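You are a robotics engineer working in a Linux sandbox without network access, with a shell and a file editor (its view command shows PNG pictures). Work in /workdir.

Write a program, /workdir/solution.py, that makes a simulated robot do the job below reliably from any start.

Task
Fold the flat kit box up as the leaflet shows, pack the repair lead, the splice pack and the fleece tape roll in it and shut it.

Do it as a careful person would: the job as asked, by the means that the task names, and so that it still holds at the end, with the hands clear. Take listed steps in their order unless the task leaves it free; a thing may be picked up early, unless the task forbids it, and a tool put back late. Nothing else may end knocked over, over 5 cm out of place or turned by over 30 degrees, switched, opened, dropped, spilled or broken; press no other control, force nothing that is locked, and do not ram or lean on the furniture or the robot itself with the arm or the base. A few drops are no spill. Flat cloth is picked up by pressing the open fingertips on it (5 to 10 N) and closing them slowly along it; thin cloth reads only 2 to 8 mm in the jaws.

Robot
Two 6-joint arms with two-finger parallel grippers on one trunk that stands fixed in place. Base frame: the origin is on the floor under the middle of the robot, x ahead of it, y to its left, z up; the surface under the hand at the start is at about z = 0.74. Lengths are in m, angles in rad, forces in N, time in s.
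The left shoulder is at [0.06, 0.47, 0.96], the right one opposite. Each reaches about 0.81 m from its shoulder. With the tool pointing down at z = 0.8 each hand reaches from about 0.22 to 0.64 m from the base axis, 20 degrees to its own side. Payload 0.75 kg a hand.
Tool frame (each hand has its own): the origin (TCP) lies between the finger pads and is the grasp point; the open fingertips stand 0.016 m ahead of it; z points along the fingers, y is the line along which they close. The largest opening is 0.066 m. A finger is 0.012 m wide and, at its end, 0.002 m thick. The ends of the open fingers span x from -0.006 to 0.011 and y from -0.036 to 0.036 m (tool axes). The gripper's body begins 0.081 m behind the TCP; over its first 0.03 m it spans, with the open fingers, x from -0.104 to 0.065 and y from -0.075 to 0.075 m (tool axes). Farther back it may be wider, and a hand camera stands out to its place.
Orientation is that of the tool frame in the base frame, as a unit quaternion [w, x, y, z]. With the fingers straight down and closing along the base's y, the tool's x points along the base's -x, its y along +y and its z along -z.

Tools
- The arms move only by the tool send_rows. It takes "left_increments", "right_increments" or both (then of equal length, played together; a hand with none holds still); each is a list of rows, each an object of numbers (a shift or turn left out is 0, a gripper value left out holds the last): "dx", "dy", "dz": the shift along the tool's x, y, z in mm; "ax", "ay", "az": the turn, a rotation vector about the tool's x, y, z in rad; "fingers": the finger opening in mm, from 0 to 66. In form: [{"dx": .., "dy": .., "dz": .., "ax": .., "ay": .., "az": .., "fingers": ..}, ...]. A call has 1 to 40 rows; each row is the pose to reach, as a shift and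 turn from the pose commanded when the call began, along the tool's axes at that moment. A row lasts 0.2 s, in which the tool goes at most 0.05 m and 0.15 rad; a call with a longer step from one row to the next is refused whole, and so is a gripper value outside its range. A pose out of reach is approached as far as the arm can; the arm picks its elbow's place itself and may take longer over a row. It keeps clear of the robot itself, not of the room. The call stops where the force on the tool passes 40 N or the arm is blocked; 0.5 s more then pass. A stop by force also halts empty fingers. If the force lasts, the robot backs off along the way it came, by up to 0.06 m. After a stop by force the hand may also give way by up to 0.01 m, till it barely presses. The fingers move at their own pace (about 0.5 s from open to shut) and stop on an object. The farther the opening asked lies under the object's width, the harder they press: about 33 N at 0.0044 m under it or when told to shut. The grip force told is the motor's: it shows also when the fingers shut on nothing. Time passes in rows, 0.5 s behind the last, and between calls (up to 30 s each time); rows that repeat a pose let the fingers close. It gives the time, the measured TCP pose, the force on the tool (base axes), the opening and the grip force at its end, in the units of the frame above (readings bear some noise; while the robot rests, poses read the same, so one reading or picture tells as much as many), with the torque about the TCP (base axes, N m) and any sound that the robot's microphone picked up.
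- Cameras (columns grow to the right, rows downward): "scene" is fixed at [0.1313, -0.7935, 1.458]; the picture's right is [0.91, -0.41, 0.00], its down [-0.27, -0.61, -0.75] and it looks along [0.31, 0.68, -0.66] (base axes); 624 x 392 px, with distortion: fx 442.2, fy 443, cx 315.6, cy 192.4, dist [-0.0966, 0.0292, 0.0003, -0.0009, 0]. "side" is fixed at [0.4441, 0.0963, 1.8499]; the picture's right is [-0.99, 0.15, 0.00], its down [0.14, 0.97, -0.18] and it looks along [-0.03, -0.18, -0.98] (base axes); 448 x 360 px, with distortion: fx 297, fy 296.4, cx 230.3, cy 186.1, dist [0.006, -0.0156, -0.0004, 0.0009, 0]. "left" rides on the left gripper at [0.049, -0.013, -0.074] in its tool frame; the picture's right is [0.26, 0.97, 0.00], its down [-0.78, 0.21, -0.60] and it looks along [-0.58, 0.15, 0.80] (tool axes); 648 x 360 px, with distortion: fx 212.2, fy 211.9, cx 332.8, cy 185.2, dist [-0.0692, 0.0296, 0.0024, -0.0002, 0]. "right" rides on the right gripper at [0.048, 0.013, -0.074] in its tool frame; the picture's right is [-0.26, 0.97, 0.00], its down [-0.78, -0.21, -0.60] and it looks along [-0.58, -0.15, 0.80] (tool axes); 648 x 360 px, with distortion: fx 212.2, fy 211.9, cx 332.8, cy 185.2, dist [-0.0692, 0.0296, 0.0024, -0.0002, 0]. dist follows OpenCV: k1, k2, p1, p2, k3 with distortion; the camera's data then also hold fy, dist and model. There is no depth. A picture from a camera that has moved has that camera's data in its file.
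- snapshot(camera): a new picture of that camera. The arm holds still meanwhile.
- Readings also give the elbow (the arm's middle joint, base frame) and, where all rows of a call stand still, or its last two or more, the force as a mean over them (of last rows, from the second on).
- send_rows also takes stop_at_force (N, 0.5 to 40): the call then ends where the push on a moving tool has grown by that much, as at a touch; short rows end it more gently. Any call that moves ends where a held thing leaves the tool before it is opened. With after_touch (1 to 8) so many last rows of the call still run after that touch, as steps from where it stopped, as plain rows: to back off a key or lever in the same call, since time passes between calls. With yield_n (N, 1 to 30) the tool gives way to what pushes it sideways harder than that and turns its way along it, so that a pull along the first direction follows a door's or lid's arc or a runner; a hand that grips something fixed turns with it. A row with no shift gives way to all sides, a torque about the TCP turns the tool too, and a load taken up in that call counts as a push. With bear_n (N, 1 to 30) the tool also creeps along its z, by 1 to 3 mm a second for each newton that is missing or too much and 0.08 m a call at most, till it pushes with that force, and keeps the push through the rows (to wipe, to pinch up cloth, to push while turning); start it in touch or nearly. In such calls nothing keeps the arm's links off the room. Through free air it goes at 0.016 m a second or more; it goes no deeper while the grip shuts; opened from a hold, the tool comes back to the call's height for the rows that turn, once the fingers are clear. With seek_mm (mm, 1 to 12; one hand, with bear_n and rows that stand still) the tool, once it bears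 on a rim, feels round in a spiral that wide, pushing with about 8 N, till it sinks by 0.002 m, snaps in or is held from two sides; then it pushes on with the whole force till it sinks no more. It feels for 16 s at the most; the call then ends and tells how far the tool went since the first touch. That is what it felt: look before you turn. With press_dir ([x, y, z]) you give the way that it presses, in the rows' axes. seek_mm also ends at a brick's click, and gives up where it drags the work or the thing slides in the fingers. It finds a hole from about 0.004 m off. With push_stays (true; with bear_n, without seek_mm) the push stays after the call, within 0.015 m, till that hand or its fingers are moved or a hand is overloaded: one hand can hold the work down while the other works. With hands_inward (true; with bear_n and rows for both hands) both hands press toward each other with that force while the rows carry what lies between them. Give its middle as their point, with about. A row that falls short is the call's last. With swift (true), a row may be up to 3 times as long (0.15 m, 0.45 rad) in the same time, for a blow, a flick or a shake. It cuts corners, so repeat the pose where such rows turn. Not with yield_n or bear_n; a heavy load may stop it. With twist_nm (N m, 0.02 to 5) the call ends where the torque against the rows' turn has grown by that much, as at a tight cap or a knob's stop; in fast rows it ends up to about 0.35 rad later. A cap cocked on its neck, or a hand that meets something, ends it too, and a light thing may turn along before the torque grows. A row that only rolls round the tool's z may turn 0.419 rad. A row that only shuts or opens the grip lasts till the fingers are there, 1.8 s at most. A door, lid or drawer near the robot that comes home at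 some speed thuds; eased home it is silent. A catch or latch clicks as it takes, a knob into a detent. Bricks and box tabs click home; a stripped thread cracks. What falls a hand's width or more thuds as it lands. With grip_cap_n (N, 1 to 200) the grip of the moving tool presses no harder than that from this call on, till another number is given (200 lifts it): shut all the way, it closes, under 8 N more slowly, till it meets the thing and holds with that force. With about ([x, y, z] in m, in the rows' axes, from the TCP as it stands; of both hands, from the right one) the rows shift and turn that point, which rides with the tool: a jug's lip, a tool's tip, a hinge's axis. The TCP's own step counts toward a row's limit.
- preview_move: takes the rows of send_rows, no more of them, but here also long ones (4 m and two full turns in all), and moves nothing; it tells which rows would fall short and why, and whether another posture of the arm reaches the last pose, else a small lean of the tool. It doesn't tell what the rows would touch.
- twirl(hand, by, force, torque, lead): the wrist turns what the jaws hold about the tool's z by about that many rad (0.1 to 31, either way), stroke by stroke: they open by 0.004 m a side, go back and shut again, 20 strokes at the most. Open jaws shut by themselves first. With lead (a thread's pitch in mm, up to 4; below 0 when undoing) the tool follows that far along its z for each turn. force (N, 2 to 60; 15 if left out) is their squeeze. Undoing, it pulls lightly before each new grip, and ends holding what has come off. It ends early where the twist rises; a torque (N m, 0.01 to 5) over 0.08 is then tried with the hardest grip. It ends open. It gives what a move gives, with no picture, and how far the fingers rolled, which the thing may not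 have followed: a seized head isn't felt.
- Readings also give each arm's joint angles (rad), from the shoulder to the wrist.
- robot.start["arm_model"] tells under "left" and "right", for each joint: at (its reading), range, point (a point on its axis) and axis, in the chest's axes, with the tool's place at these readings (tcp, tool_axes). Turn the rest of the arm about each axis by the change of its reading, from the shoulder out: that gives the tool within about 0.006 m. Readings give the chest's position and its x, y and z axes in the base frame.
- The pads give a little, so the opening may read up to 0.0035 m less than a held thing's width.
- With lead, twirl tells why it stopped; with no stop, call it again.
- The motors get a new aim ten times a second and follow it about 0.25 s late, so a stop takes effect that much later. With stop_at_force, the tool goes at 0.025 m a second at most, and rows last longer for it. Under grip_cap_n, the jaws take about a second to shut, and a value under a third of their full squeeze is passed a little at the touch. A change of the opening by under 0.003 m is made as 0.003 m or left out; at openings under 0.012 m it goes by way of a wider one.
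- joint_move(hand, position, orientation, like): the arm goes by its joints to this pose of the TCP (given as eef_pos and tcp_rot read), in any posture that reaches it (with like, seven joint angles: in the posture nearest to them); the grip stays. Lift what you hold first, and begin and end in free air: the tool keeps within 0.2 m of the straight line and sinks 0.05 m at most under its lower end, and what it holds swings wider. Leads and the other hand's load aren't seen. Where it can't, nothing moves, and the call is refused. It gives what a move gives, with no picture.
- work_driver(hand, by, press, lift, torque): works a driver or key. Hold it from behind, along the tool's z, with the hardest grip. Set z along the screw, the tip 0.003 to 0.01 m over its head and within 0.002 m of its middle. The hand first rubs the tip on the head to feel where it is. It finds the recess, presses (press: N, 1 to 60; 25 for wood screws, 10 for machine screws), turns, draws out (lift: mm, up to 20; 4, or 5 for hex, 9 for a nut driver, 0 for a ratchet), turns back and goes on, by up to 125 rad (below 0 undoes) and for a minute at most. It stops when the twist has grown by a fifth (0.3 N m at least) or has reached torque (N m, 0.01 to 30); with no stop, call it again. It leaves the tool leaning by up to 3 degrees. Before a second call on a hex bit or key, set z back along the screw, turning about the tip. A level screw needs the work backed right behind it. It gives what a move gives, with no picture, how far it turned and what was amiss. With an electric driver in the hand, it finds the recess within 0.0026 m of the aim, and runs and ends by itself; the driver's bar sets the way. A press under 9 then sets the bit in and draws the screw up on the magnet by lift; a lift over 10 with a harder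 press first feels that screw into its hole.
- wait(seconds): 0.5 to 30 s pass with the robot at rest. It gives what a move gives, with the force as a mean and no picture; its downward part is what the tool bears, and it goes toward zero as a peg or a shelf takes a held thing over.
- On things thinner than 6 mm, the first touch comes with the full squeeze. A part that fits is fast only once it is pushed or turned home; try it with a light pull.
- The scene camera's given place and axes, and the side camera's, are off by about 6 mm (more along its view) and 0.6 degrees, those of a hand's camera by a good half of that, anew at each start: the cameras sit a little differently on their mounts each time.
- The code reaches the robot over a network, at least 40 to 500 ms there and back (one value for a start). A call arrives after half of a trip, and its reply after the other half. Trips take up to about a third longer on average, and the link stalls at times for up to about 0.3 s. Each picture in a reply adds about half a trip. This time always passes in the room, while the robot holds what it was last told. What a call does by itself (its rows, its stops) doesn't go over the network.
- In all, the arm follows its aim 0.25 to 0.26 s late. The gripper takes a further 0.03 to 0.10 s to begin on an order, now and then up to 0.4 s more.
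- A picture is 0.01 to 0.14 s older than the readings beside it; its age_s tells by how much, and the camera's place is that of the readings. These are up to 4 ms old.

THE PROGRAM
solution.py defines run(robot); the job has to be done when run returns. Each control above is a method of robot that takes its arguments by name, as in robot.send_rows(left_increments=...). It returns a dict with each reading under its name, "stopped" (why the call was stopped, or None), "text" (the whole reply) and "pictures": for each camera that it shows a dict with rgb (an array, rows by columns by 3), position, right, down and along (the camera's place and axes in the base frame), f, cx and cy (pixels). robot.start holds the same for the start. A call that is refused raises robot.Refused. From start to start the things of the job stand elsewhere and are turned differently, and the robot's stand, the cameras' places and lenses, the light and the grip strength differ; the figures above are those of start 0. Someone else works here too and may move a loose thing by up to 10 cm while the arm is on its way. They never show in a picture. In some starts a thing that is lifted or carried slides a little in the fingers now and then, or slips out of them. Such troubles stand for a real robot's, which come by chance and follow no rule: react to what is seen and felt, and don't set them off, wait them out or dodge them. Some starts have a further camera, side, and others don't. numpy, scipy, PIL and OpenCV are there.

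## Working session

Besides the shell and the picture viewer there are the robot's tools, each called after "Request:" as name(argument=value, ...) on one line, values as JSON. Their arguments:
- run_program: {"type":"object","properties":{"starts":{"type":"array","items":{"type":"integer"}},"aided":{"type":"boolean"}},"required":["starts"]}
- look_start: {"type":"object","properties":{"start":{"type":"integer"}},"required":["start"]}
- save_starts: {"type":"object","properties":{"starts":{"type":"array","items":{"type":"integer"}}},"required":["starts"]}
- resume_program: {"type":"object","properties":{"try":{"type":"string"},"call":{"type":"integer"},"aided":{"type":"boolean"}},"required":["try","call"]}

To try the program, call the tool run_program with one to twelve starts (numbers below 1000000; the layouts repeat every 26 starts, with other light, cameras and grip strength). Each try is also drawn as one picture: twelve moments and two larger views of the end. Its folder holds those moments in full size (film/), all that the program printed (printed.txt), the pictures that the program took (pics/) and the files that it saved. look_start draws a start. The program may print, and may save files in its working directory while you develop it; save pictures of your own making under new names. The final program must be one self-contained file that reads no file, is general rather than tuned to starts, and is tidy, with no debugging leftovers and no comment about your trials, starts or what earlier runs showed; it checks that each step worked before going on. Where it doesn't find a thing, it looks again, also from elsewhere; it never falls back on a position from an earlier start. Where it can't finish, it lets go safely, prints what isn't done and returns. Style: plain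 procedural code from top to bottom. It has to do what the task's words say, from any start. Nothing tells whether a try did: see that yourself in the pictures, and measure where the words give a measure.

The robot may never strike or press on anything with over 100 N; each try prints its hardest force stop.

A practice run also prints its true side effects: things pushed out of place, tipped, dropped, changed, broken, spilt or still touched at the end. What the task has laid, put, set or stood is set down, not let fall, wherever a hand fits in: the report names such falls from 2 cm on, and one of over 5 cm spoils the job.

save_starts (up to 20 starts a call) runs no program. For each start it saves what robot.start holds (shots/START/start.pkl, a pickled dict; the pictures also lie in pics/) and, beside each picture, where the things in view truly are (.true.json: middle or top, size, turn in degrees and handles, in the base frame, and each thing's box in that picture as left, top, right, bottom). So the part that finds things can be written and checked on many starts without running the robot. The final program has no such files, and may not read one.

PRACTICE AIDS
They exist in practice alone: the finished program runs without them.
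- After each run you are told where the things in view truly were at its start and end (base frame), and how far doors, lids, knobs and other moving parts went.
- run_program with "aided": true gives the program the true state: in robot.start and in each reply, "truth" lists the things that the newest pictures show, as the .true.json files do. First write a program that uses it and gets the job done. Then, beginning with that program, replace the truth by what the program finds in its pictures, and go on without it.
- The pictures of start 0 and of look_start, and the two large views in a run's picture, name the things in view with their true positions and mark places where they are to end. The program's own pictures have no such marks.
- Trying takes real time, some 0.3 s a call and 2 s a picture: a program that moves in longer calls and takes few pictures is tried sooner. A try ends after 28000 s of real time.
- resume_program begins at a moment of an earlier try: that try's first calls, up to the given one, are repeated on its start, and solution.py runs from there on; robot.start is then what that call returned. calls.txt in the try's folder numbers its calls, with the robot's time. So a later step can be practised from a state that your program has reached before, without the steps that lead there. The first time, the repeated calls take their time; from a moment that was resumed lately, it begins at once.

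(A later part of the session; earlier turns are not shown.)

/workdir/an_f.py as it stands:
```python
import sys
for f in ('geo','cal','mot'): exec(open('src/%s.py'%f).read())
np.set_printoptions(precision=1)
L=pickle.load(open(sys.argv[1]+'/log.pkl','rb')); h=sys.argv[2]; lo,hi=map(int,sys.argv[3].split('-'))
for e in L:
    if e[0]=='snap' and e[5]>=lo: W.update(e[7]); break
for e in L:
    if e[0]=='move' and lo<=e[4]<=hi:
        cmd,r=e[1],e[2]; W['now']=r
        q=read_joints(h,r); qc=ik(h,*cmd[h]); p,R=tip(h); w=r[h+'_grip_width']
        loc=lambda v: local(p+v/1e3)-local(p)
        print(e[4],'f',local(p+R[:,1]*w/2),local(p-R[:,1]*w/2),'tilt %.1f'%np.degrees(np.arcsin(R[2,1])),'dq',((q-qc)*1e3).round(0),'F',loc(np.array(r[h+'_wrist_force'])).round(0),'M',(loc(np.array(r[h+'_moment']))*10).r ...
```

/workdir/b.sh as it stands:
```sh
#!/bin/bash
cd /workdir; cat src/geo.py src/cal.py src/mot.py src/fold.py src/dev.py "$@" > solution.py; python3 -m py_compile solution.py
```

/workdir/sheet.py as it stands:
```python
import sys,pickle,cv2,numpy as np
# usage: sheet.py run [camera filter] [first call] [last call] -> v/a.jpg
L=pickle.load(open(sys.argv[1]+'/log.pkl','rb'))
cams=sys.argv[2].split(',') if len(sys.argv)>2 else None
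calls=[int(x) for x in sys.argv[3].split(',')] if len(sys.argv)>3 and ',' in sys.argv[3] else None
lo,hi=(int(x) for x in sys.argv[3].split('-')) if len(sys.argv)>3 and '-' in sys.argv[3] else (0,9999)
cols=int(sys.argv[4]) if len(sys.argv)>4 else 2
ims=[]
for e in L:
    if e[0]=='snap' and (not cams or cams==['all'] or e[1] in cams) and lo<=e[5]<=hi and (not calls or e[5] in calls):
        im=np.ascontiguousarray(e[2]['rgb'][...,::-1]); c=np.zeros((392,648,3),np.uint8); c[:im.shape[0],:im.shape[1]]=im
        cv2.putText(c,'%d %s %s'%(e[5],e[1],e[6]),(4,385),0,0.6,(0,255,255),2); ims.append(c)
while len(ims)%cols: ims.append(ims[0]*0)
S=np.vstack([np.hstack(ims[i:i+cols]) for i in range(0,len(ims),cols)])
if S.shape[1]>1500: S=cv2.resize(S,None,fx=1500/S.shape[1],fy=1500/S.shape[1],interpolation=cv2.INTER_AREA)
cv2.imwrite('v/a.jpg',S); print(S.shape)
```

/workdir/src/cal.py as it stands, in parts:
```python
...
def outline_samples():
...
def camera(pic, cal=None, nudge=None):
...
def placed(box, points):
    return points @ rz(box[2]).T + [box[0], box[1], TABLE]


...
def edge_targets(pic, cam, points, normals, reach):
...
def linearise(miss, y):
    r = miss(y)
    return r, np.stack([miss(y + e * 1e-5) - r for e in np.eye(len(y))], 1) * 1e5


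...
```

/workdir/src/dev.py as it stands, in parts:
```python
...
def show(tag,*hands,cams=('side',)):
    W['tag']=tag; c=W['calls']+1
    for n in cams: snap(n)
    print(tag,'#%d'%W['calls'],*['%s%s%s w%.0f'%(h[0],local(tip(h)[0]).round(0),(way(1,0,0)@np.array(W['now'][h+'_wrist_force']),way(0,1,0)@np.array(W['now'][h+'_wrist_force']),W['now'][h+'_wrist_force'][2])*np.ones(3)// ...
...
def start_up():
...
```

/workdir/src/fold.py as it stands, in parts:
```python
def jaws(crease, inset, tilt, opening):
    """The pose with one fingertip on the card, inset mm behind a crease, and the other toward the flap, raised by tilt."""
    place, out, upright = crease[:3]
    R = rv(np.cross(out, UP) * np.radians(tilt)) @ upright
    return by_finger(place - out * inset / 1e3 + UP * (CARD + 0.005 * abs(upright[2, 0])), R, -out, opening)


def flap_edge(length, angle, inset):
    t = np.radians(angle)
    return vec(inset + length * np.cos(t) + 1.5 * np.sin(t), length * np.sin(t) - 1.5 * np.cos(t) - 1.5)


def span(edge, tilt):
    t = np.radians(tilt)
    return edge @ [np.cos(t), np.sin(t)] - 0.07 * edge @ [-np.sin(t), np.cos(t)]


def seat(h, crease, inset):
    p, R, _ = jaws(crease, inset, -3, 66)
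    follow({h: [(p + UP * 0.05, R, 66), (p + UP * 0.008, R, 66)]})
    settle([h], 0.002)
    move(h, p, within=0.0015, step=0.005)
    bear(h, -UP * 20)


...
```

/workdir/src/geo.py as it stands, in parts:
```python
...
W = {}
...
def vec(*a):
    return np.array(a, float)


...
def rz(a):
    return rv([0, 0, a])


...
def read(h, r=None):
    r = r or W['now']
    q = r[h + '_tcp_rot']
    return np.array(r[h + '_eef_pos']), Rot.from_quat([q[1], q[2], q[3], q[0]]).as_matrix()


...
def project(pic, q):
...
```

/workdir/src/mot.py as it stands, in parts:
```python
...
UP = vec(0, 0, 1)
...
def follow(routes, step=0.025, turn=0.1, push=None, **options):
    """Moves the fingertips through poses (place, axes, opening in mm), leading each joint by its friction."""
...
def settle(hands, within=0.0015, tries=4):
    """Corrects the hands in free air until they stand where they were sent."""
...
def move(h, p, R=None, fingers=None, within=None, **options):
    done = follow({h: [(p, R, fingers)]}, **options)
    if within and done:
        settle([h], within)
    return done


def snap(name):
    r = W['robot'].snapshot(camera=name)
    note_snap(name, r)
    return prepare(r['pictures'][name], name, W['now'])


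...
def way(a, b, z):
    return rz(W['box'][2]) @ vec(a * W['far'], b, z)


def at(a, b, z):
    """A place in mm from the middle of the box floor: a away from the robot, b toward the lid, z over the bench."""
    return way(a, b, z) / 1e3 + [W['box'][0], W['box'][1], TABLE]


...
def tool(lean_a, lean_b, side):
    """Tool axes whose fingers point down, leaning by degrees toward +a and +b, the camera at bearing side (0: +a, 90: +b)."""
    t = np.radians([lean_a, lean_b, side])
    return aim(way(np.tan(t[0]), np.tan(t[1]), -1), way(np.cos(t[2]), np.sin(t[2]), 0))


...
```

```bash
cd /workdir; python3 -c "import mujoco" 2>&1 | tail -1; python3 - <<'EOF'
s=open('src/fold.py').read()
s=s[:s.index('def seat')]+'''def felt(h):
    return np.array(W['now'][h + '_wrist_force']), np.array(W['now'][h + '_moment']), W['now'][h + '_grasp_force']


def opening(h):
    return W['now'][h + '_grip_width'] * 1e3


def seat(h, crease, inset):
    tilt = -2.4
    p, R, _ = jaws(crease, inset, tilt, 66)
    follow({h: [(p + UP * 0.05, R, 66), (p + UP * 0.008, R, 66)]})
    settle([h], 0.002)
    move(h, p + UP * 0.001, within=0.002, step=0.005)
    for _ in range(6):
        follow({h: [jaws(crease, inset, tilt, 66)]}, push={h: -UP * 15})
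        share = felt(h)[1] @ np.cross(crease[1], UP)
        print('   tilt %.1f share %.2f'%(tilt,share), felt(h)[0].round(0))
        if -0.1 < share < 0.45:
            break
        tilt += 0.5 if share < 0 else -0.5
    return tilt


def stroke(h, crease, inset, first, last, level):
    """Squeezes the flap's edge toward the finger on the card and rocks the hand over that finger, which bends the crease."""
    edges = [flap_edge(crease[3], angle, inset) for angle in np.linspace(first, last, 8)]
    tilts = [np.degrees(np.arctan2(e[1], e[0]) - np.arctan2(edges[0][1], edges[0][0])) + level for e in edges]
    route = [(*jaws(crease, inset, tilt, span(e, tilt) - 1.5)[:2], max(0, span(e, tilt) - 7)) for e, tilt in zip(edges, tilts)]
    follow({h: route[:1] * 3 + [(*jaws(crease, inset, level + 0.5, route[0][2] + 5.5)[:2], None)] * 3}, push={h: -UP * 15}, grip_cap_n=17)
    print('   squeeze %.1f w %.1f want %.1f'%(felt(h)[2],opening(h),span(edges[0],tilts[0])),end=' ')
    follow({h: route[1:]})
    print('to %.0f tilt %.0f grip %.1f w %.1f want %.1f'%(last,tilts[-1],felt(h)[2],opening(h),span(edges[-1],tilts[-1])),end=' '); show('bent',h,cams=(h,))
    wide = min(66, span(flap_edge(crease[3], last - 30, inset), 0) + 8)
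    follow({h: [(*route[-1][:2], None), jaws(crease, inset, tilts[-1] * 0.7, wide), jaws(crease, inset, level, wide)]}, push={h: -UP * 6})
'''
open('src/fold.py','w').write(s)
EOF
cat > src/e3.py <<'EOF'
def main():
    F,L=start_up()
    follow({L:[(vec(0.33,-0.35,0.92),tool(0,0,90),66)]})
    c=(at(-101.5,-80,0),way(-1,0,0),tool(0,0,-90),48.4)
    level=seat(F,c,11.5); th=0
    for gain in (22,36,40,40,40,40,40):
        stroke(F,c,11.5,th,th+gain,level); show('open',cams=(F,'scene'))
        th=W['truth']['right side']['now']
    W['robot'].wait(seconds=25); show('waited',F,cams=(F,'scene'))
EOF
./b.sh src/e3.py
```

```text
(no output)
```

Request:
run_program(starts=[0], aided=true)

```text
start 0: the program ran to its end; ended at 128 s after 73 calls; force stops 0; side effects: none; picture: runs/015_start0/film.png
truly, at the start (base frame, m): flat kit box middle [0.423, -0.054, 0.741], turned -179.0 degrees; repair lead middle [0.415, 0.324, 0.75], turned -129.0 degrees; flat kit box inside top [0.423, -0.056, 0.743], turned -179.0 degrees; splice pack middle [0.558, 0.316, 0.751], turned 127.0 degrees; fleece tape roll middle [0.518, -0.493, 0.749], turned 78.0 degrees; flat kit box inner wall middle [0.42, 0.126, 0.741], turned to 0.0 degrees (shut 90.0, open 0.0); flat kit box wall top middle [0.42, 0.099, 0.741], turned to -0.0 degrees (shut 90.0, open 0.0); flat kit box front wall middle [0.421, 0.072, 0.741], turned to -0.0 degrees (shut 90.0, open 0.0); flat kit box right front ear middle [0.295, 0.071, 0.741], turned to -0.0 degrees (shut 90.0, open 0.0); flat kit box left front ear middle [0.546, 0.076, 0.741], turned to -0.0 degrees (shut 90.0, open 0.0); flat kit box right back ear middle [0.3, -0.182, 0.741], turned to 0.0 degrees (shut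 90.0, open 0.0); flat kit box right side middle [0.297, -0.057, 0.741], turned to 0.0 degrees (shut 90.0, open 0.0); flat kit box back wall middle [0.426, -0.18, 0.741], turned to -0.0 degrees (shut 90.0, open 0.0); flat kit box right lid wing middle [0.312, -0.306, 0.741], turned to 0.0 degrees (shut 90.0, open 0.0); flat kit box left side middle [0.549, -0.052, 0.741], turned to 0.0 degrees (shut 90.0, open 0.0); flat kit box lid middle [0.428, -0.3, 0.741], turned to 0.0 degrees (shut 90.0, open 0.0)
truly, at the end (base frame, m): flat kit box middle [0.43, -0.058, 0.741], turned 180.0 degrees; repair lead middle [0.415, 0.324, 0.75], turned -129.0 degrees; flat kit box inside top [0.43, -0.06, 0.743], turned 180.0 degrees; splice pack middle [0.558, 0.316, 0.751], turned 127.0 degrees; fleece tape roll middle [0.518, -0.493, 0.749], turned 78.0 degrees; flat kit box right front ear middle [0.305, 0.069, 0.742], turned to 0.3 degrees (shut 90.0, open 0.0); flat kit box right side middle [0.305, -0.058, 0.742], turned to 0.2 degrees (shut 90.0, open 0.0); flat kit box front wall middle [0.43, 0.068, 0.742], turned to 0.2 degrees (shut 90.0, open 0.0); flat kit box wall top middle [0.431, 0.095, 0.742], turned to -0.0 degrees (shut 90.0, open 0.0); flat kit box inner wall middle [0.431, 0.122, 0.742], turned to -0.0 degrees (shut 90.0, open 0.0); flat kit box right lid wing middle [0.314, -0.308, 0.742], turned to 0.1 degrees (shut 90.0, open 0.0); flat kit box right back ear middle [0.305, -0.183, 0.742], turned to 0.0 degrees (shut 90.0, open 0.0); flat kit box lid middle [0.43, -0.305, 0.741], turned to -0.0 degrees (shut 90.0, open 0.0); flat kit box lid flap middle [0.43, -0.421, 0.741], turned to 0.0 degrees (shut 90.0, open 0.0); flat kit box back wall middle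 [0.43, -0.184, 0.741], turned to 0.0 degrees (shut 90.0, open 0.0); flat kit box left front ear middle [0.556, 0.069, 0.742], turned to 0.3 degrees (shut 90.0, open 0.0)
truly, parts that move: flat kit box inner wall turns from 90 (shut) to 0 (open) degrees: 0 at the start, 0 to 0 on the way, -0 at the end; flat kit box wall top turns from 90 (shut) to 0 (open) degrees: -0 at the start, -0 to -0 on the way, -0 at the end; flat kit box front wall turns from 90 (shut) to 0 (open) degrees: -0 at the start, -0 to 0.2 on the way, 0.2 at the end; flat kit box right front ear turns from 90 (shut) to 0 (open) degrees: -0 at the start, -0 to 0.3 on the way, 0.3 at the end; flat kit box left front ear turns from 90 (shut) to 0 (open) degrees: -0 at the start, -0 to 0.3 on the way, 0.3 at the end; flat kit box right back ear turns from 90 (shut) to 0 (open) degrees: 0 at the start, 0 to 0 on the way, 0 at the end; flat kit box right side turns from 90 (shut) to 0 (open) degrees: 0 at the start, 0 to 0.2 on the way, 0.2 at the end; flat kit box back wall turns from 90 (shut) to 0 (open) degrees: -0 at the start, -0 to -0 on the way, 0 at the end
box [ 432.69  -51.18 3162.65]
   tilt -2.4 share -0.54 [  6. -11.  22.]
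   tilt -1.9 share -0.95 [-5. 10. 18.]
   tilt -1.4 share -0.81 [-7. 11. 15.]
   tilt -0.9 share -0.83 [-7. 10. 16.]
   tilt -0.4 share -0.84 [-7. 11. 16.]
   tilt 0.1 share -0.89 [-6. 10. 15.]
   squeeze 0.6 w 53.3 want 60.1 to 22 tilt 18 grip 0.0 w 52.7 want 59.1 bent #31 l[-117.  -82.   12.][ -9. -15.  16.] w53  |422 -54 741 -179 t0
open #34  |424 -54 741 -179 t0
   squeeze 0.3 w 53.0 want 60.1 to 36 tilt 30 grip 0.1 w 51.5 want 57.7 bent #37 l[-115.  -81.   17.][-15. -19.  19.] w52  |422 -53 741 -179 t0
open #40  |425 -55 741 -179 t0
   squeeze 0.2 w 53.3 want 60.1 to 40 tilt 33 grip 0.1 w 49.0 want 57.3 bent #43 l[-113.  -82.   17.][-15. -20.  20.] w49  |423 -54 741 -179 t0
open #46  |426 -55 741 -179 t0
   squeeze 0.2 w 53.3 want 60.1 to 40 tilt 33 grip 0.0 w 49.0 want 57.3 bent #49 l[-113.  -82.   18.][-15. -22.  19.] w49  |424 -54 742 -179 t0
open #52  |426 -55 741 -179 t0
   squeeze 0.1 w 53.0 want 60.1 to 40 tilt 33 grip 0.0 w 51.2 want 57.3 bent #55 l[-113.  -83.   18.][-16. -21.  20.] w51  |425 -55 742 -179 t0
open #58  |429 -57 741 -180 t0
   squeeze 1.1 w 53.6 want 60.1 to 40 tilt 33 grip 0.0 w 48.0 want 57.3 bent #61 l[-111.  -82.   17.][-15. -21.  17.] w48  |426 -56 742 -180 t0
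open #64  |429 -57 741 -180 t0
   squeeze 0.1 w 53.3 want 60.1 to 40 tilt 33 grip 0.1 w 49.0 want 57.3 bent #67 l[-113.  -82.   18.][-18. -23.  19.] w49  |427 -57 742 -180 t0
open #70  |431 -59 741 180 t0
waited #72 l[-121.  -81.    3.][10. 16. -2.] w66  |430 -58 741 180 t0
```

```bash
cd /workdir; sed -i "s/share = felt(h)\[1\] @ np.cross(crease\[1\], UP)/share = felt(h)[1] @ np.cross(UP, crease[1])/; s/    tilt = -2.4/    tilt = -2.6/" src/fold.py; ./b.sh src/e3.py
```

```text
(no output)
```

Request:
run_program(starts=[0], aided=true)

```text
start 0: the program ran to its end; ended at 126 s after 72 calls; force stops 0; side effects: none; picture: runs/016_start0/film.png
truly, at the start (base frame, m): flat kit box middle [0.423, -0.054, 0.741], turned -179.0 degrees; repair lead middle [0.415, 0.324, 0.75], turned -129.0 degrees; flat kit box inside top [0.423, -0.056, 0.743], turned -179.0 degrees; splice pack middle [0.558, 0.316, 0.751], turned 127.0 degrees; fleece tape roll middle [0.518, -0.493, 0.749], turned 78.0 degrees; flat kit box inner wall middle [0.42, 0.126, 0.741], turned to 0.0 degrees (shut 90.0, open 0.0); flat kit box wall top middle [0.42, 0.099, 0.741], turned to -0.0 degrees (shut 90.0, open 0.0); flat kit box front wall middle [0.421, 0.072, 0.741], turned to -0.0 degrees (shut 90.0, open 0.0); flat kit box right front ear middle [0.295, 0.071, 0.741], turned to -0.0 degrees (shut 90.0, open 0.0); flat kit box left front ear middle [0.546, 0.076, 0.741], turned to -0.0 degrees (shut 90.0, open 0.0); flat kit box right back ear middle [0.3, -0.182, 0.741], turned to 0.0 degrees (shut 90.0, open 0.0); flat kit box right side middle [0.297, -0.057, 0.741], turned to 0.0 degrees (shut 90.0, open 0.0); flat kit box back wall middle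 [0.426, -0.18, 0.741], turned to -0.0 degrees (shut 90.0, open 0.0); flat kit box right lid wing middle [0.312, -0.306, 0.741], turned to 0.0 degrees (shut 90.0, open 0.0); flat kit box left side middle [0.549, -0.052, 0.741], turned to 0.0 degrees (shut 90.0, open 0.0); flat kit box lid middle [0.428, -0.3, 0.741], turned to 0.0 degrees (shut 90.0, open 0.0)
truly, at the end (base frame, m): flat kit box middle [0.445, -0.061, 0.741], turned 179.0 degrees; repair lead middle [0.415, 0.324, 0.75], turned -129.0 degrees; flat kit box inside top [0.445, -0.062, 0.743], turned 179.0 degrees; splice pack middle [0.558, 0.316, 0.751], turned 127.0 degrees; fleece tape roll middle [0.518, -0.493, 0.749], turned 78.0 degrees; flat kit box right front ear middle [0.321, 0.068, 0.743], turned to 0.1 degrees (shut 90.0, open 0.0); flat kit box right side middle [0.319, -0.059, 0.743], turned to 4.4 degrees (shut 90.0, open 0.0); flat kit box front wall middle [0.446, 0.065, 0.742], turned to 0.2 degrees (shut 90.0, open 0.0); flat kit box wall top middle [0.447, 0.093, 0.742], turned to -0.0 degrees (shut 90.0, open 0.0); flat kit box inner wall middle [0.447, 0.119, 0.742], turned to -0.0 degrees (shut 90.0, open 0.0); flat kit box right lid wing middle [0.326, -0.309, 0.742], turned to 0.4 degrees (shut 90.0, open 0.0); flat kit box right back ear middle [0.318, -0.184, 0.743], turned to 0.1 degrees (shut 90.0, open 0.0); flat kit box lid middle [0.442, -0.307, 0.741], turned to -0.0 degrees (shut 90.0, open 0.0); flat kit box lid flap middle [0.44, -0.423, 0.742], turned to 0.0 degrees (shut 90.0, open 0.0); flat kit box back wall middle [0.443, -0.186, 0.741], turned to 0.0 degrees (shut 90.0, open 0.0); flat kit box left front ear middle [0.572, 0.065, 0.742], turned to 0.1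 degrees (shut 90.0, open 0.0)
truly, parts that move: flat kit box inner wall turns from 90 (shut) to 0 (open) degrees: 0 at the start, 0 to 0 on the way, -0 at the end; flat kit box wall top turns from 90 (shut) to 0 (open) degrees: -0 at the start, -0 to -0 on the way, -0 at the end; flat kit box front wall turns from 90 (shut) to 0 (open) degrees: -0 at the start, -0 to 0.2 on the way, 0.2 at the end; flat kit box right front ear turns from 90 (shut) to 0 (open) degrees: -0 at the start, -0 to 0.1 on the way, 0.1 at the end; flat kit box left front ear turns from 90 (shut) to 0 (open) degrees: -0 at the start, -0 to 0.1 on the way, 0.1 at the end; flat kit box right back ear turns from 90 (shut) to 0 (open) degrees: 0 at the start, 0 to 0.1 on the way, 0.1 at the end; flat kit box right side turns from 90 (shut) to 0 (open) degrees: 0 at the start, 0 to 21.6 on the way, 4.4 at the end; flat kit box back wall turns from 90 (shut) to 0 (open) degrees: -0 at the start, -0 to 0.4 on the way, 0 at the end
box [ 432.29  -51.08 3165.13]
   tilt -2.6 share -0.47 [  9. -16.  18.]
   tilt -2.1 share 0.77 [-7.  9. 15.]
   tilt -2.6 share -0.66 [  9. -17.  12.]
   tilt -2.1 share 0.80 [-8. 12. 17.]
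   tilt -2.6 share -0.68 [  9. -16.  14.]
   tilt -2.1 share 0.78 [-8. 11. 15.]
   squeeze 12.8 w 56.7 want 60.0 to 22 tilt 15 grip 9.6 w 55.8 want 59.0 bent #30 l[-120.  -81.   11.][-13. -15.  18.] w56 Ns=22 |423 -54 741 -179 t0
open #33 Ns=5 |427 -54 741 -179 t0
   squeeze 0.1 w 51.5 want 59.4 to 41 tilt 27 grip 0.0 w 50.2 want 56.6 bent #36 l[-119.  -80.   15.][-15. -18.  19.] w50 Ns=5 |427 -54 742 -179 t0
open #39 Ns=5 |432 -56 741 -180 t0
   squeeze 0.1 w 52.4 want 59.4 to 45 tilt 30 grip 0.0 w 47.4 want 56.1 bent #42 l[-115.  -79.   15.][-14. -18.  17.] w47 Ns=5 |431 -55 742 -180 t0
open #45 Ns=5 |438 -57 741 180 t0
   squeeze 0.1 w 52.7 want 59.4 to 45 tilt 30 grip 0.0 w 47.4 want 56.1 bent #48 l[-112.  -81.   16.][-15. -20.  19.] w47 Ns=4 |435 -56 742 180 t0
open #51 Ns=4 |439 -58 742 180 t0
   squeeze 0.0 w 52.7 want 59.5 to 44 tilt 30 grip 0.1 w 47.7 want 56.2 bent #54 l[-112.  -82.   16.][-16. -21.  18.] w48 Ns=2 |437 -58 742 180 t0
open #57 Ns=4 |441 -60 741 179 t0
   squeeze 0.0 w 51.8 want 59.5 to 44 tilt 30 grip 0.0 w 50.2 want 56.2 bent #60 l[-116.  -80.   16.][-17. -20.  19.] w50  |438 -60 744 180 t1
open #63 Ns=4 |444 -61 742 179 t0
   squeeze 0.1 w 52.7 want 59.5 to 44 tilt 30 grip 0.0 w 47.4 want 56.3 bent #66 l[-114.  -82.   15.][-15. -21.  18.] w47  |440 -60 744 180 t1
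open #69 Ns=4 |445 -61 741 179 t0
waited #71 l[-120.  -81.    2.][ 9. 18. -3.] w66 Ns=4 |445 -61 741 179 t0
```

```bash
cd /workdir; python3 an_f.py runs/016_start0 left 26-42;  python3 sheet.py runs/016_start0 left 30,32,36,38
```

```text
26 f [-90.  -80.5   3.7] [-155.9  -80.4    0.4] tilt 2.8 dq [ -3. -20. -25.   3.   9.  -3.] F [ 9. 16. 14.] M [ 2. -7.  0.] w66.0 g0 
27 f [-90.6 -80.6   3. ] [-156.5  -80.6    0.4] tilt 2.3 dq [  3. -36. -11. -13.   1.   9.] F [ -8. -11.  15.] M [-2.  8. -0.] w66.0 g0 
28 f [-93.2 -81.1   2.6] [-149.9  -81.4    0.6] tilt 2.0 dq [  5. -36. -11. -11.   7.   4.] F [ -9. -14.  17.] M [-3.  7. -0.] w56.7 g13 
29 f [-92.9 -80.8   3.4] [-146.8  -81.    17.9] tilt -15.1 dq [  7. -38.  -8.  -8.  10.   7.] F [-13. -15.  18.] M [-1.  9.  0.] w55.8 g10 
31 f [-88.4 -80.7   3.7] [-154.   -80.5    0.4] tilt 2.8 dq [ -5.  25. -27.  -0.  18.  -3.] F [ 9. 17. -3.] M [ 2. -3.  0.] w65.7 g0 
34 f [-95.7 -80.4   3.2] [-147.1  -80.9    1.2] tilt 2.3 dq [  8. -39.  -8. -16.   3.   4.] F [-10. -14.  18.] M [-1.  7. -0.] w51.5 g0 
35 f [-96.3 -79.6   3.7] [-140.9  -79.5   26.6] tilt -27.2 dq [  8. -37.  -6.   5.  12.  10.] F [-15. -18.  20.] M [0. 5. 1.] w50.2 g0 
37 f [-88.1 -80.7   3.6] [-153.7  -80.6    0.1] tilt 3.1 dq [ -5.  22. -20.  -2.   8.  -4.] F [10. 17. -2.] M [ 2. -3.  0.] w65.7 g0 
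40 f [-93.7 -80.9   2.8] [-146.   -81.3    0.6] tilt 2.4 dq [  6. -35. -14. -19.   8.   7.] F [ -9. -14.  17.] M [-2.  7. -1.] w52.4 g0 
41 f [-94.  -79.    3.5] [-135.1  -78.9   27.2] tilt -29.9 dq [  6. -37.  -5.   1.   2.  11.] F [-14. -18.  17.] M [0. 5. 1.] w47.4 g0 
(784, 1296, 3)
```

View /workdir/v/a.jpg

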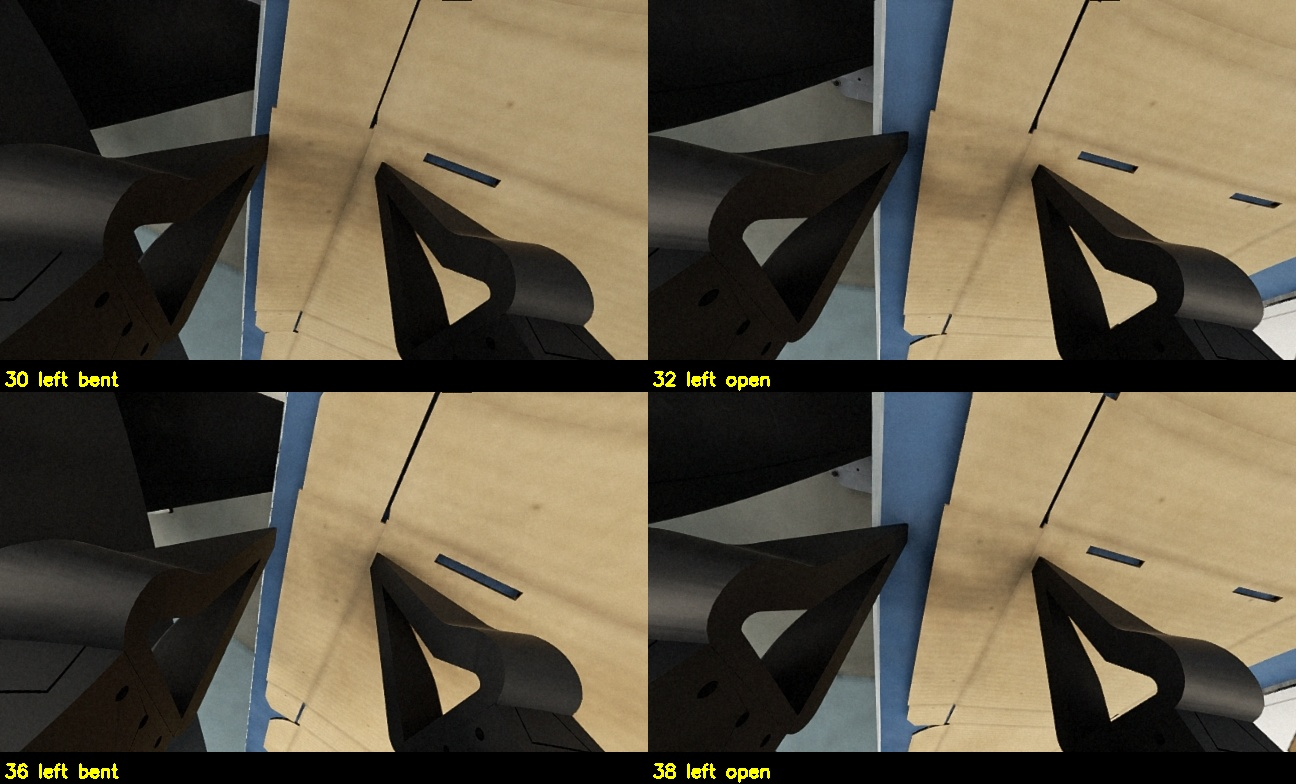

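```bash
cd /workdir; python3 - <<'EOF'
s=open('src/fold.py').read()
s=s[:s.index('def seat')]+'''def seat(h, crease, inset):
    p, R, _ = jaws(crease, inset, -3, 66)
    follow({h: [(p + UP * 0.05, R, 66), (p + UP * 0.008, R, 66)]})
    settle([h], 0.002)
    move(h, p + UP * 0.001, within=0.002, step=0.005)
    for tilt in np.arange(-2.9, 0, 0.45):
        follow({h: [jaws(crease, inset, tilt, 66)]}, push={h: -UP * 15})
        share = felt(h)[1] @ np.cross(UP, crease[1])
        print('   tilt %.1f share %.2f'%(tilt,share), felt(h)[0].round(0))
        if share > 0.3:
            break
    return tilt


def stroke(h, crease, inset, first, last, level):
    """Squeezes the flap's edge toward the finger on the card and rocks the hand over that finger, which bends the crease."""
    edges = [flap_edge(crease[3], angle, inset) for angle in np.linspace(first, last, 8)]
    tilts = [np.degrees(np.arctan2(e[1], e[0]) - np.arctan2(edges[0][1], edges[0][0])) + level for e in edges]
    route = [(*jaws(crease, inset, tilt, span(e, tilt) - 1.5)[:2], max(0, span(e, tilt) - 10)) for e, tilt in zip(edges, tilts)]
    follow({h: route[:1] * 5}, grip_cap_n=17)
    print('   squeeze %.1f w %.1f want %.1f'%(felt(h)[2],opening(h),span(edges[0],tilts[0])),end=' ')
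    follow({h: route[1:]})
    print('to %.0f tilt %.0f grip %.1f w %.1f want %.1f'%(last,tilts[-1],felt(h)[2],opening(h),span(edges[-1],tilts[-1])),end=' '); show('bent',h,cams=(h,))
    if felt(h)[2]<3: W['fails']=W.get('fails',0)+1
    if W.get('fails',0)>1: raise SystemExit
    wide = min(66, span(flap_edge(crease[3], last - 28, inset), 0) + 5)
    follow({h: [jaws(crease, inset, tilts[-1] * 0.8, wide), jaws(crease, inset, -1.2, wide)]})
'''
open('src/fold.py','w').write(s)
EOF
sed -i "s/th=W\['truth'\]\['right side'\]\['now'\]/th=W['truth']['right side']['now']; level=-1.2/" src/e3.py; ./b.sh src/e3.py
```

```text
(no output)
```

Request:
run_program(starts=[0], aided=true)

```text
start 0: the program ran to its end; ended at 47 s after 32 calls; force stops 0; side effects: kit box is still touched; picture: runs/017_start0/film.png
truly, at the start (base frame, m): flat kit box middle [0.423, -0.054, 0.741], turned -179.0 degrees; repair lead middle [0.415, 0.324, 0.75], turned -129.0 degrees; flat kit box inside top [0.423, -0.056, 0.743], turned -179.0 degrees; splice pack middle [0.558, 0.316, 0.751], turned 127.0 degrees; fleece tape roll middle [0.518, -0.493, 0.749], turned 78.0 degrees; flat kit box inner wall middle [0.42, 0.126, 0.741], turned to 0.0 degrees (shut 90.0, open 0.0); flat kit box wall top middle [0.42, 0.099, 0.741], turned to -0.0 degrees (shut 90.0, open 0.0); flat kit box front wall middle [0.421, 0.072, 0.741], turned to -0.0 degrees (shut 90.0, open 0.0); flat kit box right front ear middle [0.295, 0.071, 0.741], turned to -0.0 degrees (shut 90.0, open 0.0); flat kit box left front ear middle [0.546, 0.076, 0.741], turned to -0.0 degrees (shut 90.0, open 0.0); flat kit box right back ear middle [0.3, -0.182, 0.741], turned to 0.0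 degrees (shut 90.0, open 0.0); flat kit box right side middle [0.297, -0.057, 0.741], turned to 0.0 degrees (shut 90.0, open 0.0); flat kit box back wall middle [0.426, -0.18, 0.741], turned to -0.0 degrees (shut 90.0, open 0.0); flat kit box right lid wing middle [0.312, -0.306, 0.741], turned to 0.0 degrees (shut 90.0, open 0.0); flat kit box left side middle [0.549, -0.052, 0.741], turned to 0.0 degrees (shut 90.0, open 0.0); flat kit box lid middle [0.428, -0.3, 0.741], turned to 0.0 degrees (shut 90.0, open 0.0)
truly, at the end (base frame, m): flat kit box middle [0.424, -0.053, 0.741], turned -179.0 degrees; repair lead middle [0.415, 0.324, 0.75], turned -129.0 degrees; flat kit box inside top [0.424, -0.055, 0.743], turned -179.0 degrees; splice pack middle [0.558, 0.316, 0.751], turned 127.0 degrees; fleece tape roll middle [0.518, -0.493, 0.749], turned 78.0 degrees; flat kit box right front ear middle [0.297, 0.073, 0.742], turned to 0.0 degrees (shut 90.0, open 0.0); flat kit box right side middle [0.299, -0.055, 0.741], turned to 0.0 degrees (shut 90.0, open 0.0); flat kit box front wall middle [0.423, 0.073, 0.742], turned to 0.3 degrees (shut 90.0, open 0.0); flat kit box wall top middle [0.422, 0.1, 0.742], turned to -0.0 degrees (shut 90.0, open 0.0); flat kit box inner wall middle [0.422, 0.127, 0.742], turned to -0.0 degrees (shut 90.0, open 0.0); flat kit box right back ear middle [0.301, -0.18, 0.742], turned to 0.0 degrees (shut 90.0, open 0.0); flat kit box right lid wing middle [0.312, -0.304, 0.742], turned to 0.1 degrees (shut 90.0, open 0.0); flat kit box back wall middle [0.426, -0.179, 0.742], turned to 0.0 degrees (shut 90.0, open 0.0); flat kit box lid middle [0.428, -0.299, 0.742], turned to -0.0 degrees (shut 90.0, open 0.0); flat kit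 box lid flap middle [0.43, -0.415, 0.742], turned to -0.0 degrees (shut 90.0, open 0.0); flat kit box left front ear middle [0.548, 0.076, 0.742], turned to 0.0 degrees (shut 90.0, open 0.0)
truly, parts that move: flat kit box inner wall turns from 90 (shut) to 0 (open) degrees: 0 at the start, 0 to 0 on the way, -0 at the end; flat kit box wall top turns from 90 (shut) to 0 (open) degrees: -0 at the start, -0 to -0 on the way, -0 at the end; flat kit box front wall turns from 90 (shut) to 0 (open) degrees: -0 at the start, -0 to 0.3 on the way, 0.3 at the end; flat kit box right front ear turns from 90 (shut) to 0 (open) degrees: -0 at the start, -0 to -0 on the way, 0 at the end; flat kit box left front ear turns from 90 (shut) to 0 (open) degrees: -0 at the start, -0 to -0 on the way, 0 at the end; flat kit box right back ear turns from 90 (shut) to 0 (open) degrees: 0 at the start, 0 to 0 on the way, 0 at the end; flat kit box right side turns from 90 (shut) to 0 (open) degrees: 0 at the start, 0 to 0.4 on the way, 0 at the end; flat kit box back wall turns from 90 (shut) to 0 (open) degrees: -0 at the start, -0 to -0 on the way, 0 at the end
box [ 431.92  -51.41 3163.53]
   tilt -2.9 share -0.46 [ 5. -6. 20.]
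   tilt -2.4 share 0.75 [-7.  9. 16.]
   squeeze 15.9 w 58.3 want 60.0 to 22 tilt 15 grip 0.1 w 49.6 want 59.0 bent #26 l[-118.  -79.   10.][-10. -16.  18.] w50  |423 -54 741 -179 t0
open #29  |426 -54 741 -179 t0
   squeeze 16.4 w 54.9 want 60.1 to 36 tilt 28 grip 0.0 w 48.7 want 57.7 bent #32 l[-115.  -81.   15.][-15. -19.  19.] w49  |424 -53 741 -179 t0
```

```bash
cd /workdir; cat > src/e3.py <<'EOF'
def main():
    F,L=start_up()
    follow({L:[(vec(0.33,-0.35,0.92),tool(0,0,90),66)]})
    c=(at(-101.5,-80,0),way(-1,0,0),tool(0,0,-90),48.4)
    for cap,fast in ((8,0),(12,0),(17,0),(24,0),(8,1),(12,1),(17,1),(24,1)):
        level=seat(F,c,11.5)
        follow({F:[(*jaws(c,11.5,level,58.5)[:2],50)]*7},grip_cap_n=cap)
        out=['%.1f/%.0f'%(opening(F),felt(F)[2])]
        for tilts in ([np.linspace(0,9.5,5)] if fast else [[0],[2.5],[5],[7.5],[9.5]]):
            follow({F:[(*jaws(c,11.5,t,58.5)[:2],50) for t in tilts]}); out.append('%.1f/%.0f'%(opening(F),felt(F)[2]))
        print(cap,fast,level.round(1),*out,end=' '); show('',cams=(F,))
        follow({F:[jaws(c,11.5,8,66)]}); follow({F:[(W['aim'][F][0]+UP*0.05,None,None)]},push={F:np.zeros(3)})
        pic=snap(F); keep=pickle.dumps(W['cal']); b=W['box'].copy()
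        pts,nr=outline_samples()
        for reach in (14,8,4,3):
            y=W['box']; ok,tg,n=edge_targets(pic,camera(pic),placed(y,pts),nr@rz(y[2]).T,reach); cc,RR=camera(pic)
            r,J=linearise(lambda y:((project(pic,(placed(y,pts[ok])-cc)@RR)-tg[ok])*n[ok]).sum(1),y); w=1/(1+r**2)
            W['box']=y-np.linalg.solve(J.T@(J*w[:,None])+np.diag([1e3,1e3,1e2]),J.T@(w*r))
        c=(at(-101.5,-80,0),way(-1,0,0),tool(0,0,-90),48.4)
EOF
sed -i "s/^        print('   tilt %.1f share/        #print('   tilt %.1f share/" src/fold.py; ./b.sh src/e3.py
```

```text
(no output)
```

Request:
run_program(starts=[0], aided=true)

```text
start 0: the program ran to its end; ended at 175 s after 134 calls; force stops 0; side effects: none; picture: runs/018_start0/film.png
truly, at the start (base frame, m): flat kit box middle [0.423, -0.054, 0.741], turned -179.0 degrees; repair lead middle [0.415, 0.324, 0.75], turned -129.0 degrees; flat kit box inside top [0.423, -0.056, 0.743], turned -179.0 degrees; splice pack middle [0.558, 0.316, 0.751], turned 127.0 degrees; fleece tape roll middle [0.518, -0.493, 0.749], turned 78.0 degrees; flat kit box inner wall middle [0.42, 0.126, 0.741], turned to 0.0 degrees (shut 90.0, open 0.0); flat kit box wall top middle [0.42, 0.099, 0.741], turned to -0.0 degrees (shut 90.0, open 0.0); flat kit box front wall middle [0.421, 0.072, 0.741], turned to -0.0 degrees (shut 90.0, open 0.0); flat kit box right front ear middle [0.295, 0.071, 0.741], turned to -0.0 degrees (shut 90.0, open 0.0); flat kit box left front ear middle [0.546, 0.076, 0.741], turned to -0.0 degrees (shut 90.0, open 0.0); flat kit box right back ear middle [0.3, -0.182, 0.741], turned to 0.0 degrees (shut 90.0, open 0.0); flat kit box right side middle [0.297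, -0.057, 0.741], turned to 0.0 degrees (shut 90.0, open 0.0); flat kit box back wall middle [0.426, -0.18, 0.741], turned to -0.0 degrees (shut 90.0, open 0.0); flat kit box right lid wing middle [0.312, -0.306, 0.741], turned to 0.0 degrees (shut 90.0, open 0.0); flat kit box left side middle [0.549, -0.052, 0.741], turned to 0.0 degrees (shut 90.0, open 0.0); flat kit box lid middle [0.428, -0.3, 0.741], turned to 0.0 degrees (shut 90.0, open 0.0)
truly, at the end (base frame, m): flat kit box middle [0.434, -0.054, 0.741], turned -179.0 degrees; repair lead middle [0.415, 0.324, 0.75], turned -129.0 degrees; flat kit box inside top [0.434, -0.056, 0.743], turned -179.0 degrees; splice pack middle [0.558, 0.316, 0.751], turned 127.0 degrees; fleece tape roll middle [0.518, -0.493, 0.749], turned 78.0 degrees; flat kit box right front ear middle [0.306, 0.071, 0.742], turned to 0.3 degrees (shut 90.0, open 0.0); flat kit box right side middle [0.308, -0.057, 0.742], turned to 0.1 degrees (shut 90.0, open 0.0); flat kit box front wall middle [0.431, 0.071, 0.742], turned to 0.4 degrees (shut 90.0, open 0.0); flat kit box wall top middle [0.431, 0.099, 0.742], turned to -0.0 degrees (shut 90.0, open 0.0); flat kit box inner wall middle [0.43, 0.126, 0.742], turned to -0.0 degrees (shut 90.0, open 0.0); flat kit box right lid wing middle [0.322, -0.306, 0.742], turned to 0.1 degrees (shut 90.0, open 0.0); flat kit box right back ear middle [0.311, -0.182, 0.742], turned to 0.2 degrees (shut 90.0, open 0.0); flat kit box lid middle [0.438, -0.301, 0.741], turned to -0.0 degrees (shut 90.0, open 0.0); flat kit box lid flap middle [0.44, -0.417, 0.742], turned to 0.0 degrees (shut 90.0, open 0.0); flat kit box back wall middle [0.436, -0.18, 0.741], turned to 0.0 degrees (shut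 90.0, open 0.0); flat kit box left front ear middle [0.557, 0.075, 0.742], turned to 0.0 degrees (shut 90.0, open 0.0)
truly, parts that move: flat kit box inner wall turns from 90 (shut) to 0 (open) degrees: 0 at the start, 0 to 0 on the way, -0 at the end; flat kit box wall top turns from 90 (shut) to 0 (open) degrees: -0 at the start, -0 to -0 on the way, -0 at the end; flat kit box front wall turns from 90 (shut) to 0 (open) degrees: -0 at the start, -0 to 0.4 on the way, 0.4 at the end; flat kit box right front ear turns from 90 (shut) to 0 (open) degrees: -0 at the start, -0 to 0.3 on the way, 0.3 at the end; flat kit box left front ear turns from 90 (shut) to 0 (open) degrees: -0 at the start, -0 to -0 on the way, 0 at the end; flat kit box right back ear turns from 90 (shut) to 0 (open) degrees: 0 at the start, 0 to 0.2 on the way, 0.2 at the end; flat kit box right side turns from 90 (shut) to 0 (open) degrees: 0 at the start, 0 to 14.7 on the way, 0.1 at the end; flat kit box back wall turns from 90 (shut) to 0 (open) degrees: -0 at the start, -0 to -0 on the way, 0 at the end
box [ 431.94  -51.07 3162.51]
8 0 -2.4 58.0/6 57.7/5 57.7/5 57.3/10 57.3/9 57.3/8  #30 Ns=14 |423 -54 741 -179 t0
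12 0 -2.0 59.5/10 59.5/10 59.2/10 59.2/10 58.9/10 58.9/10  #50 Ns=14 |423 -53 741 -179 t0
17 0 -2.4 57.7/15 57.7/14 57.7/15 57.3/16 57.3/16 57.0/15  #65 Ns=14 |423 -52 741 -179 t0
24 0 -2.4 54.2/15 54.2/15 54.2/15 54.2/15 53.9/14 53.9/14  #80 Ns=14 |424 -52 741 -179 t0
8 1 -2.4 57.3/9 57.0/7  #92 Ns=14 |425 -52 741 -179 t0
12 1 -2.4 57.7/10 57.0/10  #107 Ns=15 |426 -52 741 -179 t0
17 1 -2.4 57.7/15 50.8/0  #120  |428 -52 741 -179 t0
24 1 -2.4 53.9/13 53.3/11  #131 Ns=14 |431 -53 741 -179 t0
```

```bash
cd /workdir; sed -i "s/follow({h: route\[:1\] \* 5}, grip_cap_n=17)/follow({h: route[:1] * 6}, grip_cap_n=10.5 if first < 3 else 14)/" src/fold.py
cat > src/e3.py <<'EOF'
def main():
    F,L=start_up()
    follow({L:[(vec(0.33,-0.35,0.92),tool(0,0,90),66)]})
    c=(at(-101.5,-80,0),way(-1,0,0),tool(0,0,-90),48.4)
    level=seat(F,c,11.5); th=0
    for gain in (24,38,42,42,42,40,40):
        stroke(F,c,11.5,th,th+gain,level); show('open',cams=(F,'scene'))
        th=W['truth']['right side']['now']; level=-1.2
    W['robot'].wait(seconds=25); show('waited',F,cams=(F,'scene'))
EOF
./b.sh src/e3.py
```

```text
(no output)
```

Request:
run_program(starts=[0], aided=true)

```text
start 0: the program ran to its end; ended at 48 s after 32 calls; force stops 0; side effects: kit box is still touched; picture: runs/019_start0/film.png
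truly, at the start (base frame, m): flat kit box middle [0.423, -0.054, 0.741], turned -179.0 degrees; repair lead middle [0.415, 0.324, 0.75], turned -129.0 degrees; flat kit box inside top [0.423, -0.056, 0.743], turned -179.0 degrees; splice pack middle [0.558, 0.316, 0.751], turned 127.0 degrees; fleece tape roll middle [0.518, -0.493, 0.749], turned 78.0 degrees; flat kit box inner wall middle [0.42, 0.126, 0.741], turned to 0.0 degrees (shut 90.0, open 0.0); flat kit box wall top middle [0.42, 0.099, 0.741], turned to -0.0 degrees (shut 90.0, open 0.0); flat kit box front wall middle [0.421, 0.072, 0.741], turned to -0.0 degrees (shut 90.0, open 0.0); flat kit box right front ear middle [0.295, 0.071, 0.741], turned to -0.0 degrees (shut 90.0, open 0.0); flat kit box left front ear middle [0.546, 0.076, 0.741], turned to -0.0 degrees (shut 90.0, open 0.0); flat kit box right back ear middle [0.3, -0.182, 0.741], turned to 0.0 degrees (shut 90.0, open 0.0); flat kit box right side middle [0.297, -0.057, 0.741], turned to 0.0 degrees (shut 90.0, open 0.0); flat kit box back wall middle [0.426, -0.18, 0.741], turned to -0.0 degrees (shut 90.0, open 0.0); flat kit box right lid wing middle [0.312, -0.306, 0.741], turned to 0.0 degrees (shut 90.0, open 0.0); flat kit box left side middle [0.549, -0.052, 0.741], turned to 0.0 degrees (shut 90.0, open 0.0); flat kit box lid middle [0.428, -0.3, 0.741], turned to 0.0 degrees (shut 90.0, open 0.0)
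truly, at the end (base frame, m): flat kit box middle [0.422, -0.053, 0.741], turned -179.0 degrees; repair lead middle [0.415, 0.324, 0.75], turned -129.0 degrees; flat kit box inside top [0.422, -0.055, 0.743], turned -179.0 degrees; splice pack middle [0.558, 0.316, 0.751], turned 127.0 degrees; fleece tape roll middle [0.518, -0.493, 0.749], turned 78.0 degrees; flat kit box right front ear middle [0.294, 0.072, 0.742], turned to 0.0 degrees (shut 90.0, open 0.0); flat kit box right side middle [0.296, -0.056, 0.741], turned to 0.0 degrees (shut 90.0, open 0.0); flat kit box front wall middle [0.419, 0.073, 0.742], turned to 0.1 degrees (shut 90.0, open 0.0); flat kit box wall top middle [0.419, 0.1, 0.742], turned to -0.0 degrees (shut 90.0, open 0.0); flat kit box inner wall middle [0.418, 0.127, 0.742], turned to -0.0 degrees (shut 90.0, open 0.0); flat kit box right lid wing middle [0.311, -0.305, 0.741], turned to 0.0 degrees (shut 90.0, open 0.0); flat kit box right back ear middle [0.299, -0.181, 0.742], turned to 0.0 degrees (shut 90.0, open 0.0); flat kit box back wall middle [0.425, -0.179, 0.742], turned to -0.0 degrees (shut 90.0, open 0.0); flat kit box lid middle [0.427, -0.299, 0.742], turned to 0.0 degrees (shut 90.0, open 0.0); flat kit box left front ear middle [0.545, 0.077, 0.742], turned to 0.0 degrees (shut 90.0, open 0.0); flat kit box lid flap middle [0.43, -0.415, 0.742], turned to 0.0 degrees (shut 90.0, open 0.0)
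truly, parts that move: flat kit box inner wall turns from 90 (shut) to 0 (open) degrees: 0 at the start, 0 to 0 on the way, -0 at the end; flat kit box wall top turns from 90 (shut) to 0 (open) degrees: -0 at the start, -0 to -0 on the way, -0 at the end; flat kit box front wall turns from 90 (shut) to 0 (open) degrees: -0 at the start, -0 to 0.1 on the way, 0.1 at the end; flat kit box right front ear turns from 90 (shut) to 0 (open) degrees: -0 at the start, -0 to -0 on the way, 0 at the end; flat kit box left front ear turns from 90 (shut) to 0 (open) degrees: -0 at the start, -0 to -0 on the way, 0 at the end; flat kit box right back ear turns from 90 (shut) to 0 (open) degrees: 0 at the start, 0 to 0 on the way, 0 at the end; flat kit box right side turns from 90 (shut) to 0 (open) degrees: 0 at the start, 0 to 0.2 on the way, 0 at the end; flat kit box back wall turns from 90 (shut) to 0 (open) degrees: -0 at the start, -0 to -0 on the way, -0 at the end
box [ 432.24  -50.93 3162.36]
   squeeze 8.4 w 59.8 want 60.0 to 24 tilt 17 grip 0.1 w 49.6 want 58.8 bent #26 l[-115.  -81.   10.][ -8. -13.  16.] w50  |422 -54 741 -179 t0
open #29  |423 -54 741 -179 t0
   squeeze 10.0 w 59.2 want 60.1 to 38 tilt 30 grip 0.0 w 48.0 want 57.5 bent #32 l[-112.  -81.   15.][-12. -17.  17.] w48  |422 -53 741 -179 t0
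```

```bash
cd /workdir; cat >> src/dev.py <<'EOF'
def retrack(h):
    pic=snap(h); pts,nr=outline_samples()
    for reach in (14,8,4,3):
        y=W['box']; ok,tg,n=edge_targets(pic,camera(pic),placed(y,pts),nr@rz(y[2]).T,reach); cc,RR=camera(pic)
        r,J=linearise(lambda y:((project(pic,(placed(y,pts[ok])-cc)@RR)-tg[ok])*n[ok]).sum(1),y); w=1/(1+r**2)
        W['box']=y-np.linalg.solve(J.T@(J*w[:,None])+np.diag([1e3,1e3,1e2]),J.T@(w*r))
EOF
cat > src/e3.py <<'EOF'
def main():
    F,L=start_up()
    follow({L:[(vec(0.33,-0.35,0.92),tool(0,0,90),66)]})
    c=(at(-101.5,-80,0),way(-1,0,0),tool(0,0,-90),48.4)
    for cap,mode in ((10.5,'vary'),(10.5,'vary'),(10.5,'const'),(10.5,'vary'),(10.5,'const'),(10.5,'far')):
        level=seat(F,c,11.5)
        follow({F:[(*jaws(c,11.5,level,58.5)[:2],50)]*6},grip_cap_n=cap)
        out=['%.1f/%.0f'%(opening(F),felt(F)[2])]
        for tilts in ([np.linspace(0,9.5,5)] if mode!='far' else [[0,3,6,9.5],[13],[16],[19],[22],[25],[28]]):
            follow({F:[(*jaws(c,11.5,t,58.5)[:2],50-(0.04*t+0.1 if mode=='vary' else 0)) for t in tilts]}); out.append('%.1f/%.0f'%(opening(F),felt(F)[2]))
        print(cap,mode,level.round(1),*out,end=' '); show('',cams=(F,))
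        follow({F:[jaws(c,11.5,tilts[-1],66)]}); follow({F:[(W['aim'][F][0]+UP*0.05,None,None)]},push={F:np.zeros(3)})
        retrack(F)
        c=(at(-101.5,-80,0),way(-1,0,0),tool(0,0,-90),48.4)
    show('end',cams=(F,))
EOF
./b.sh src/e3.py
```

```text
(no output)
```

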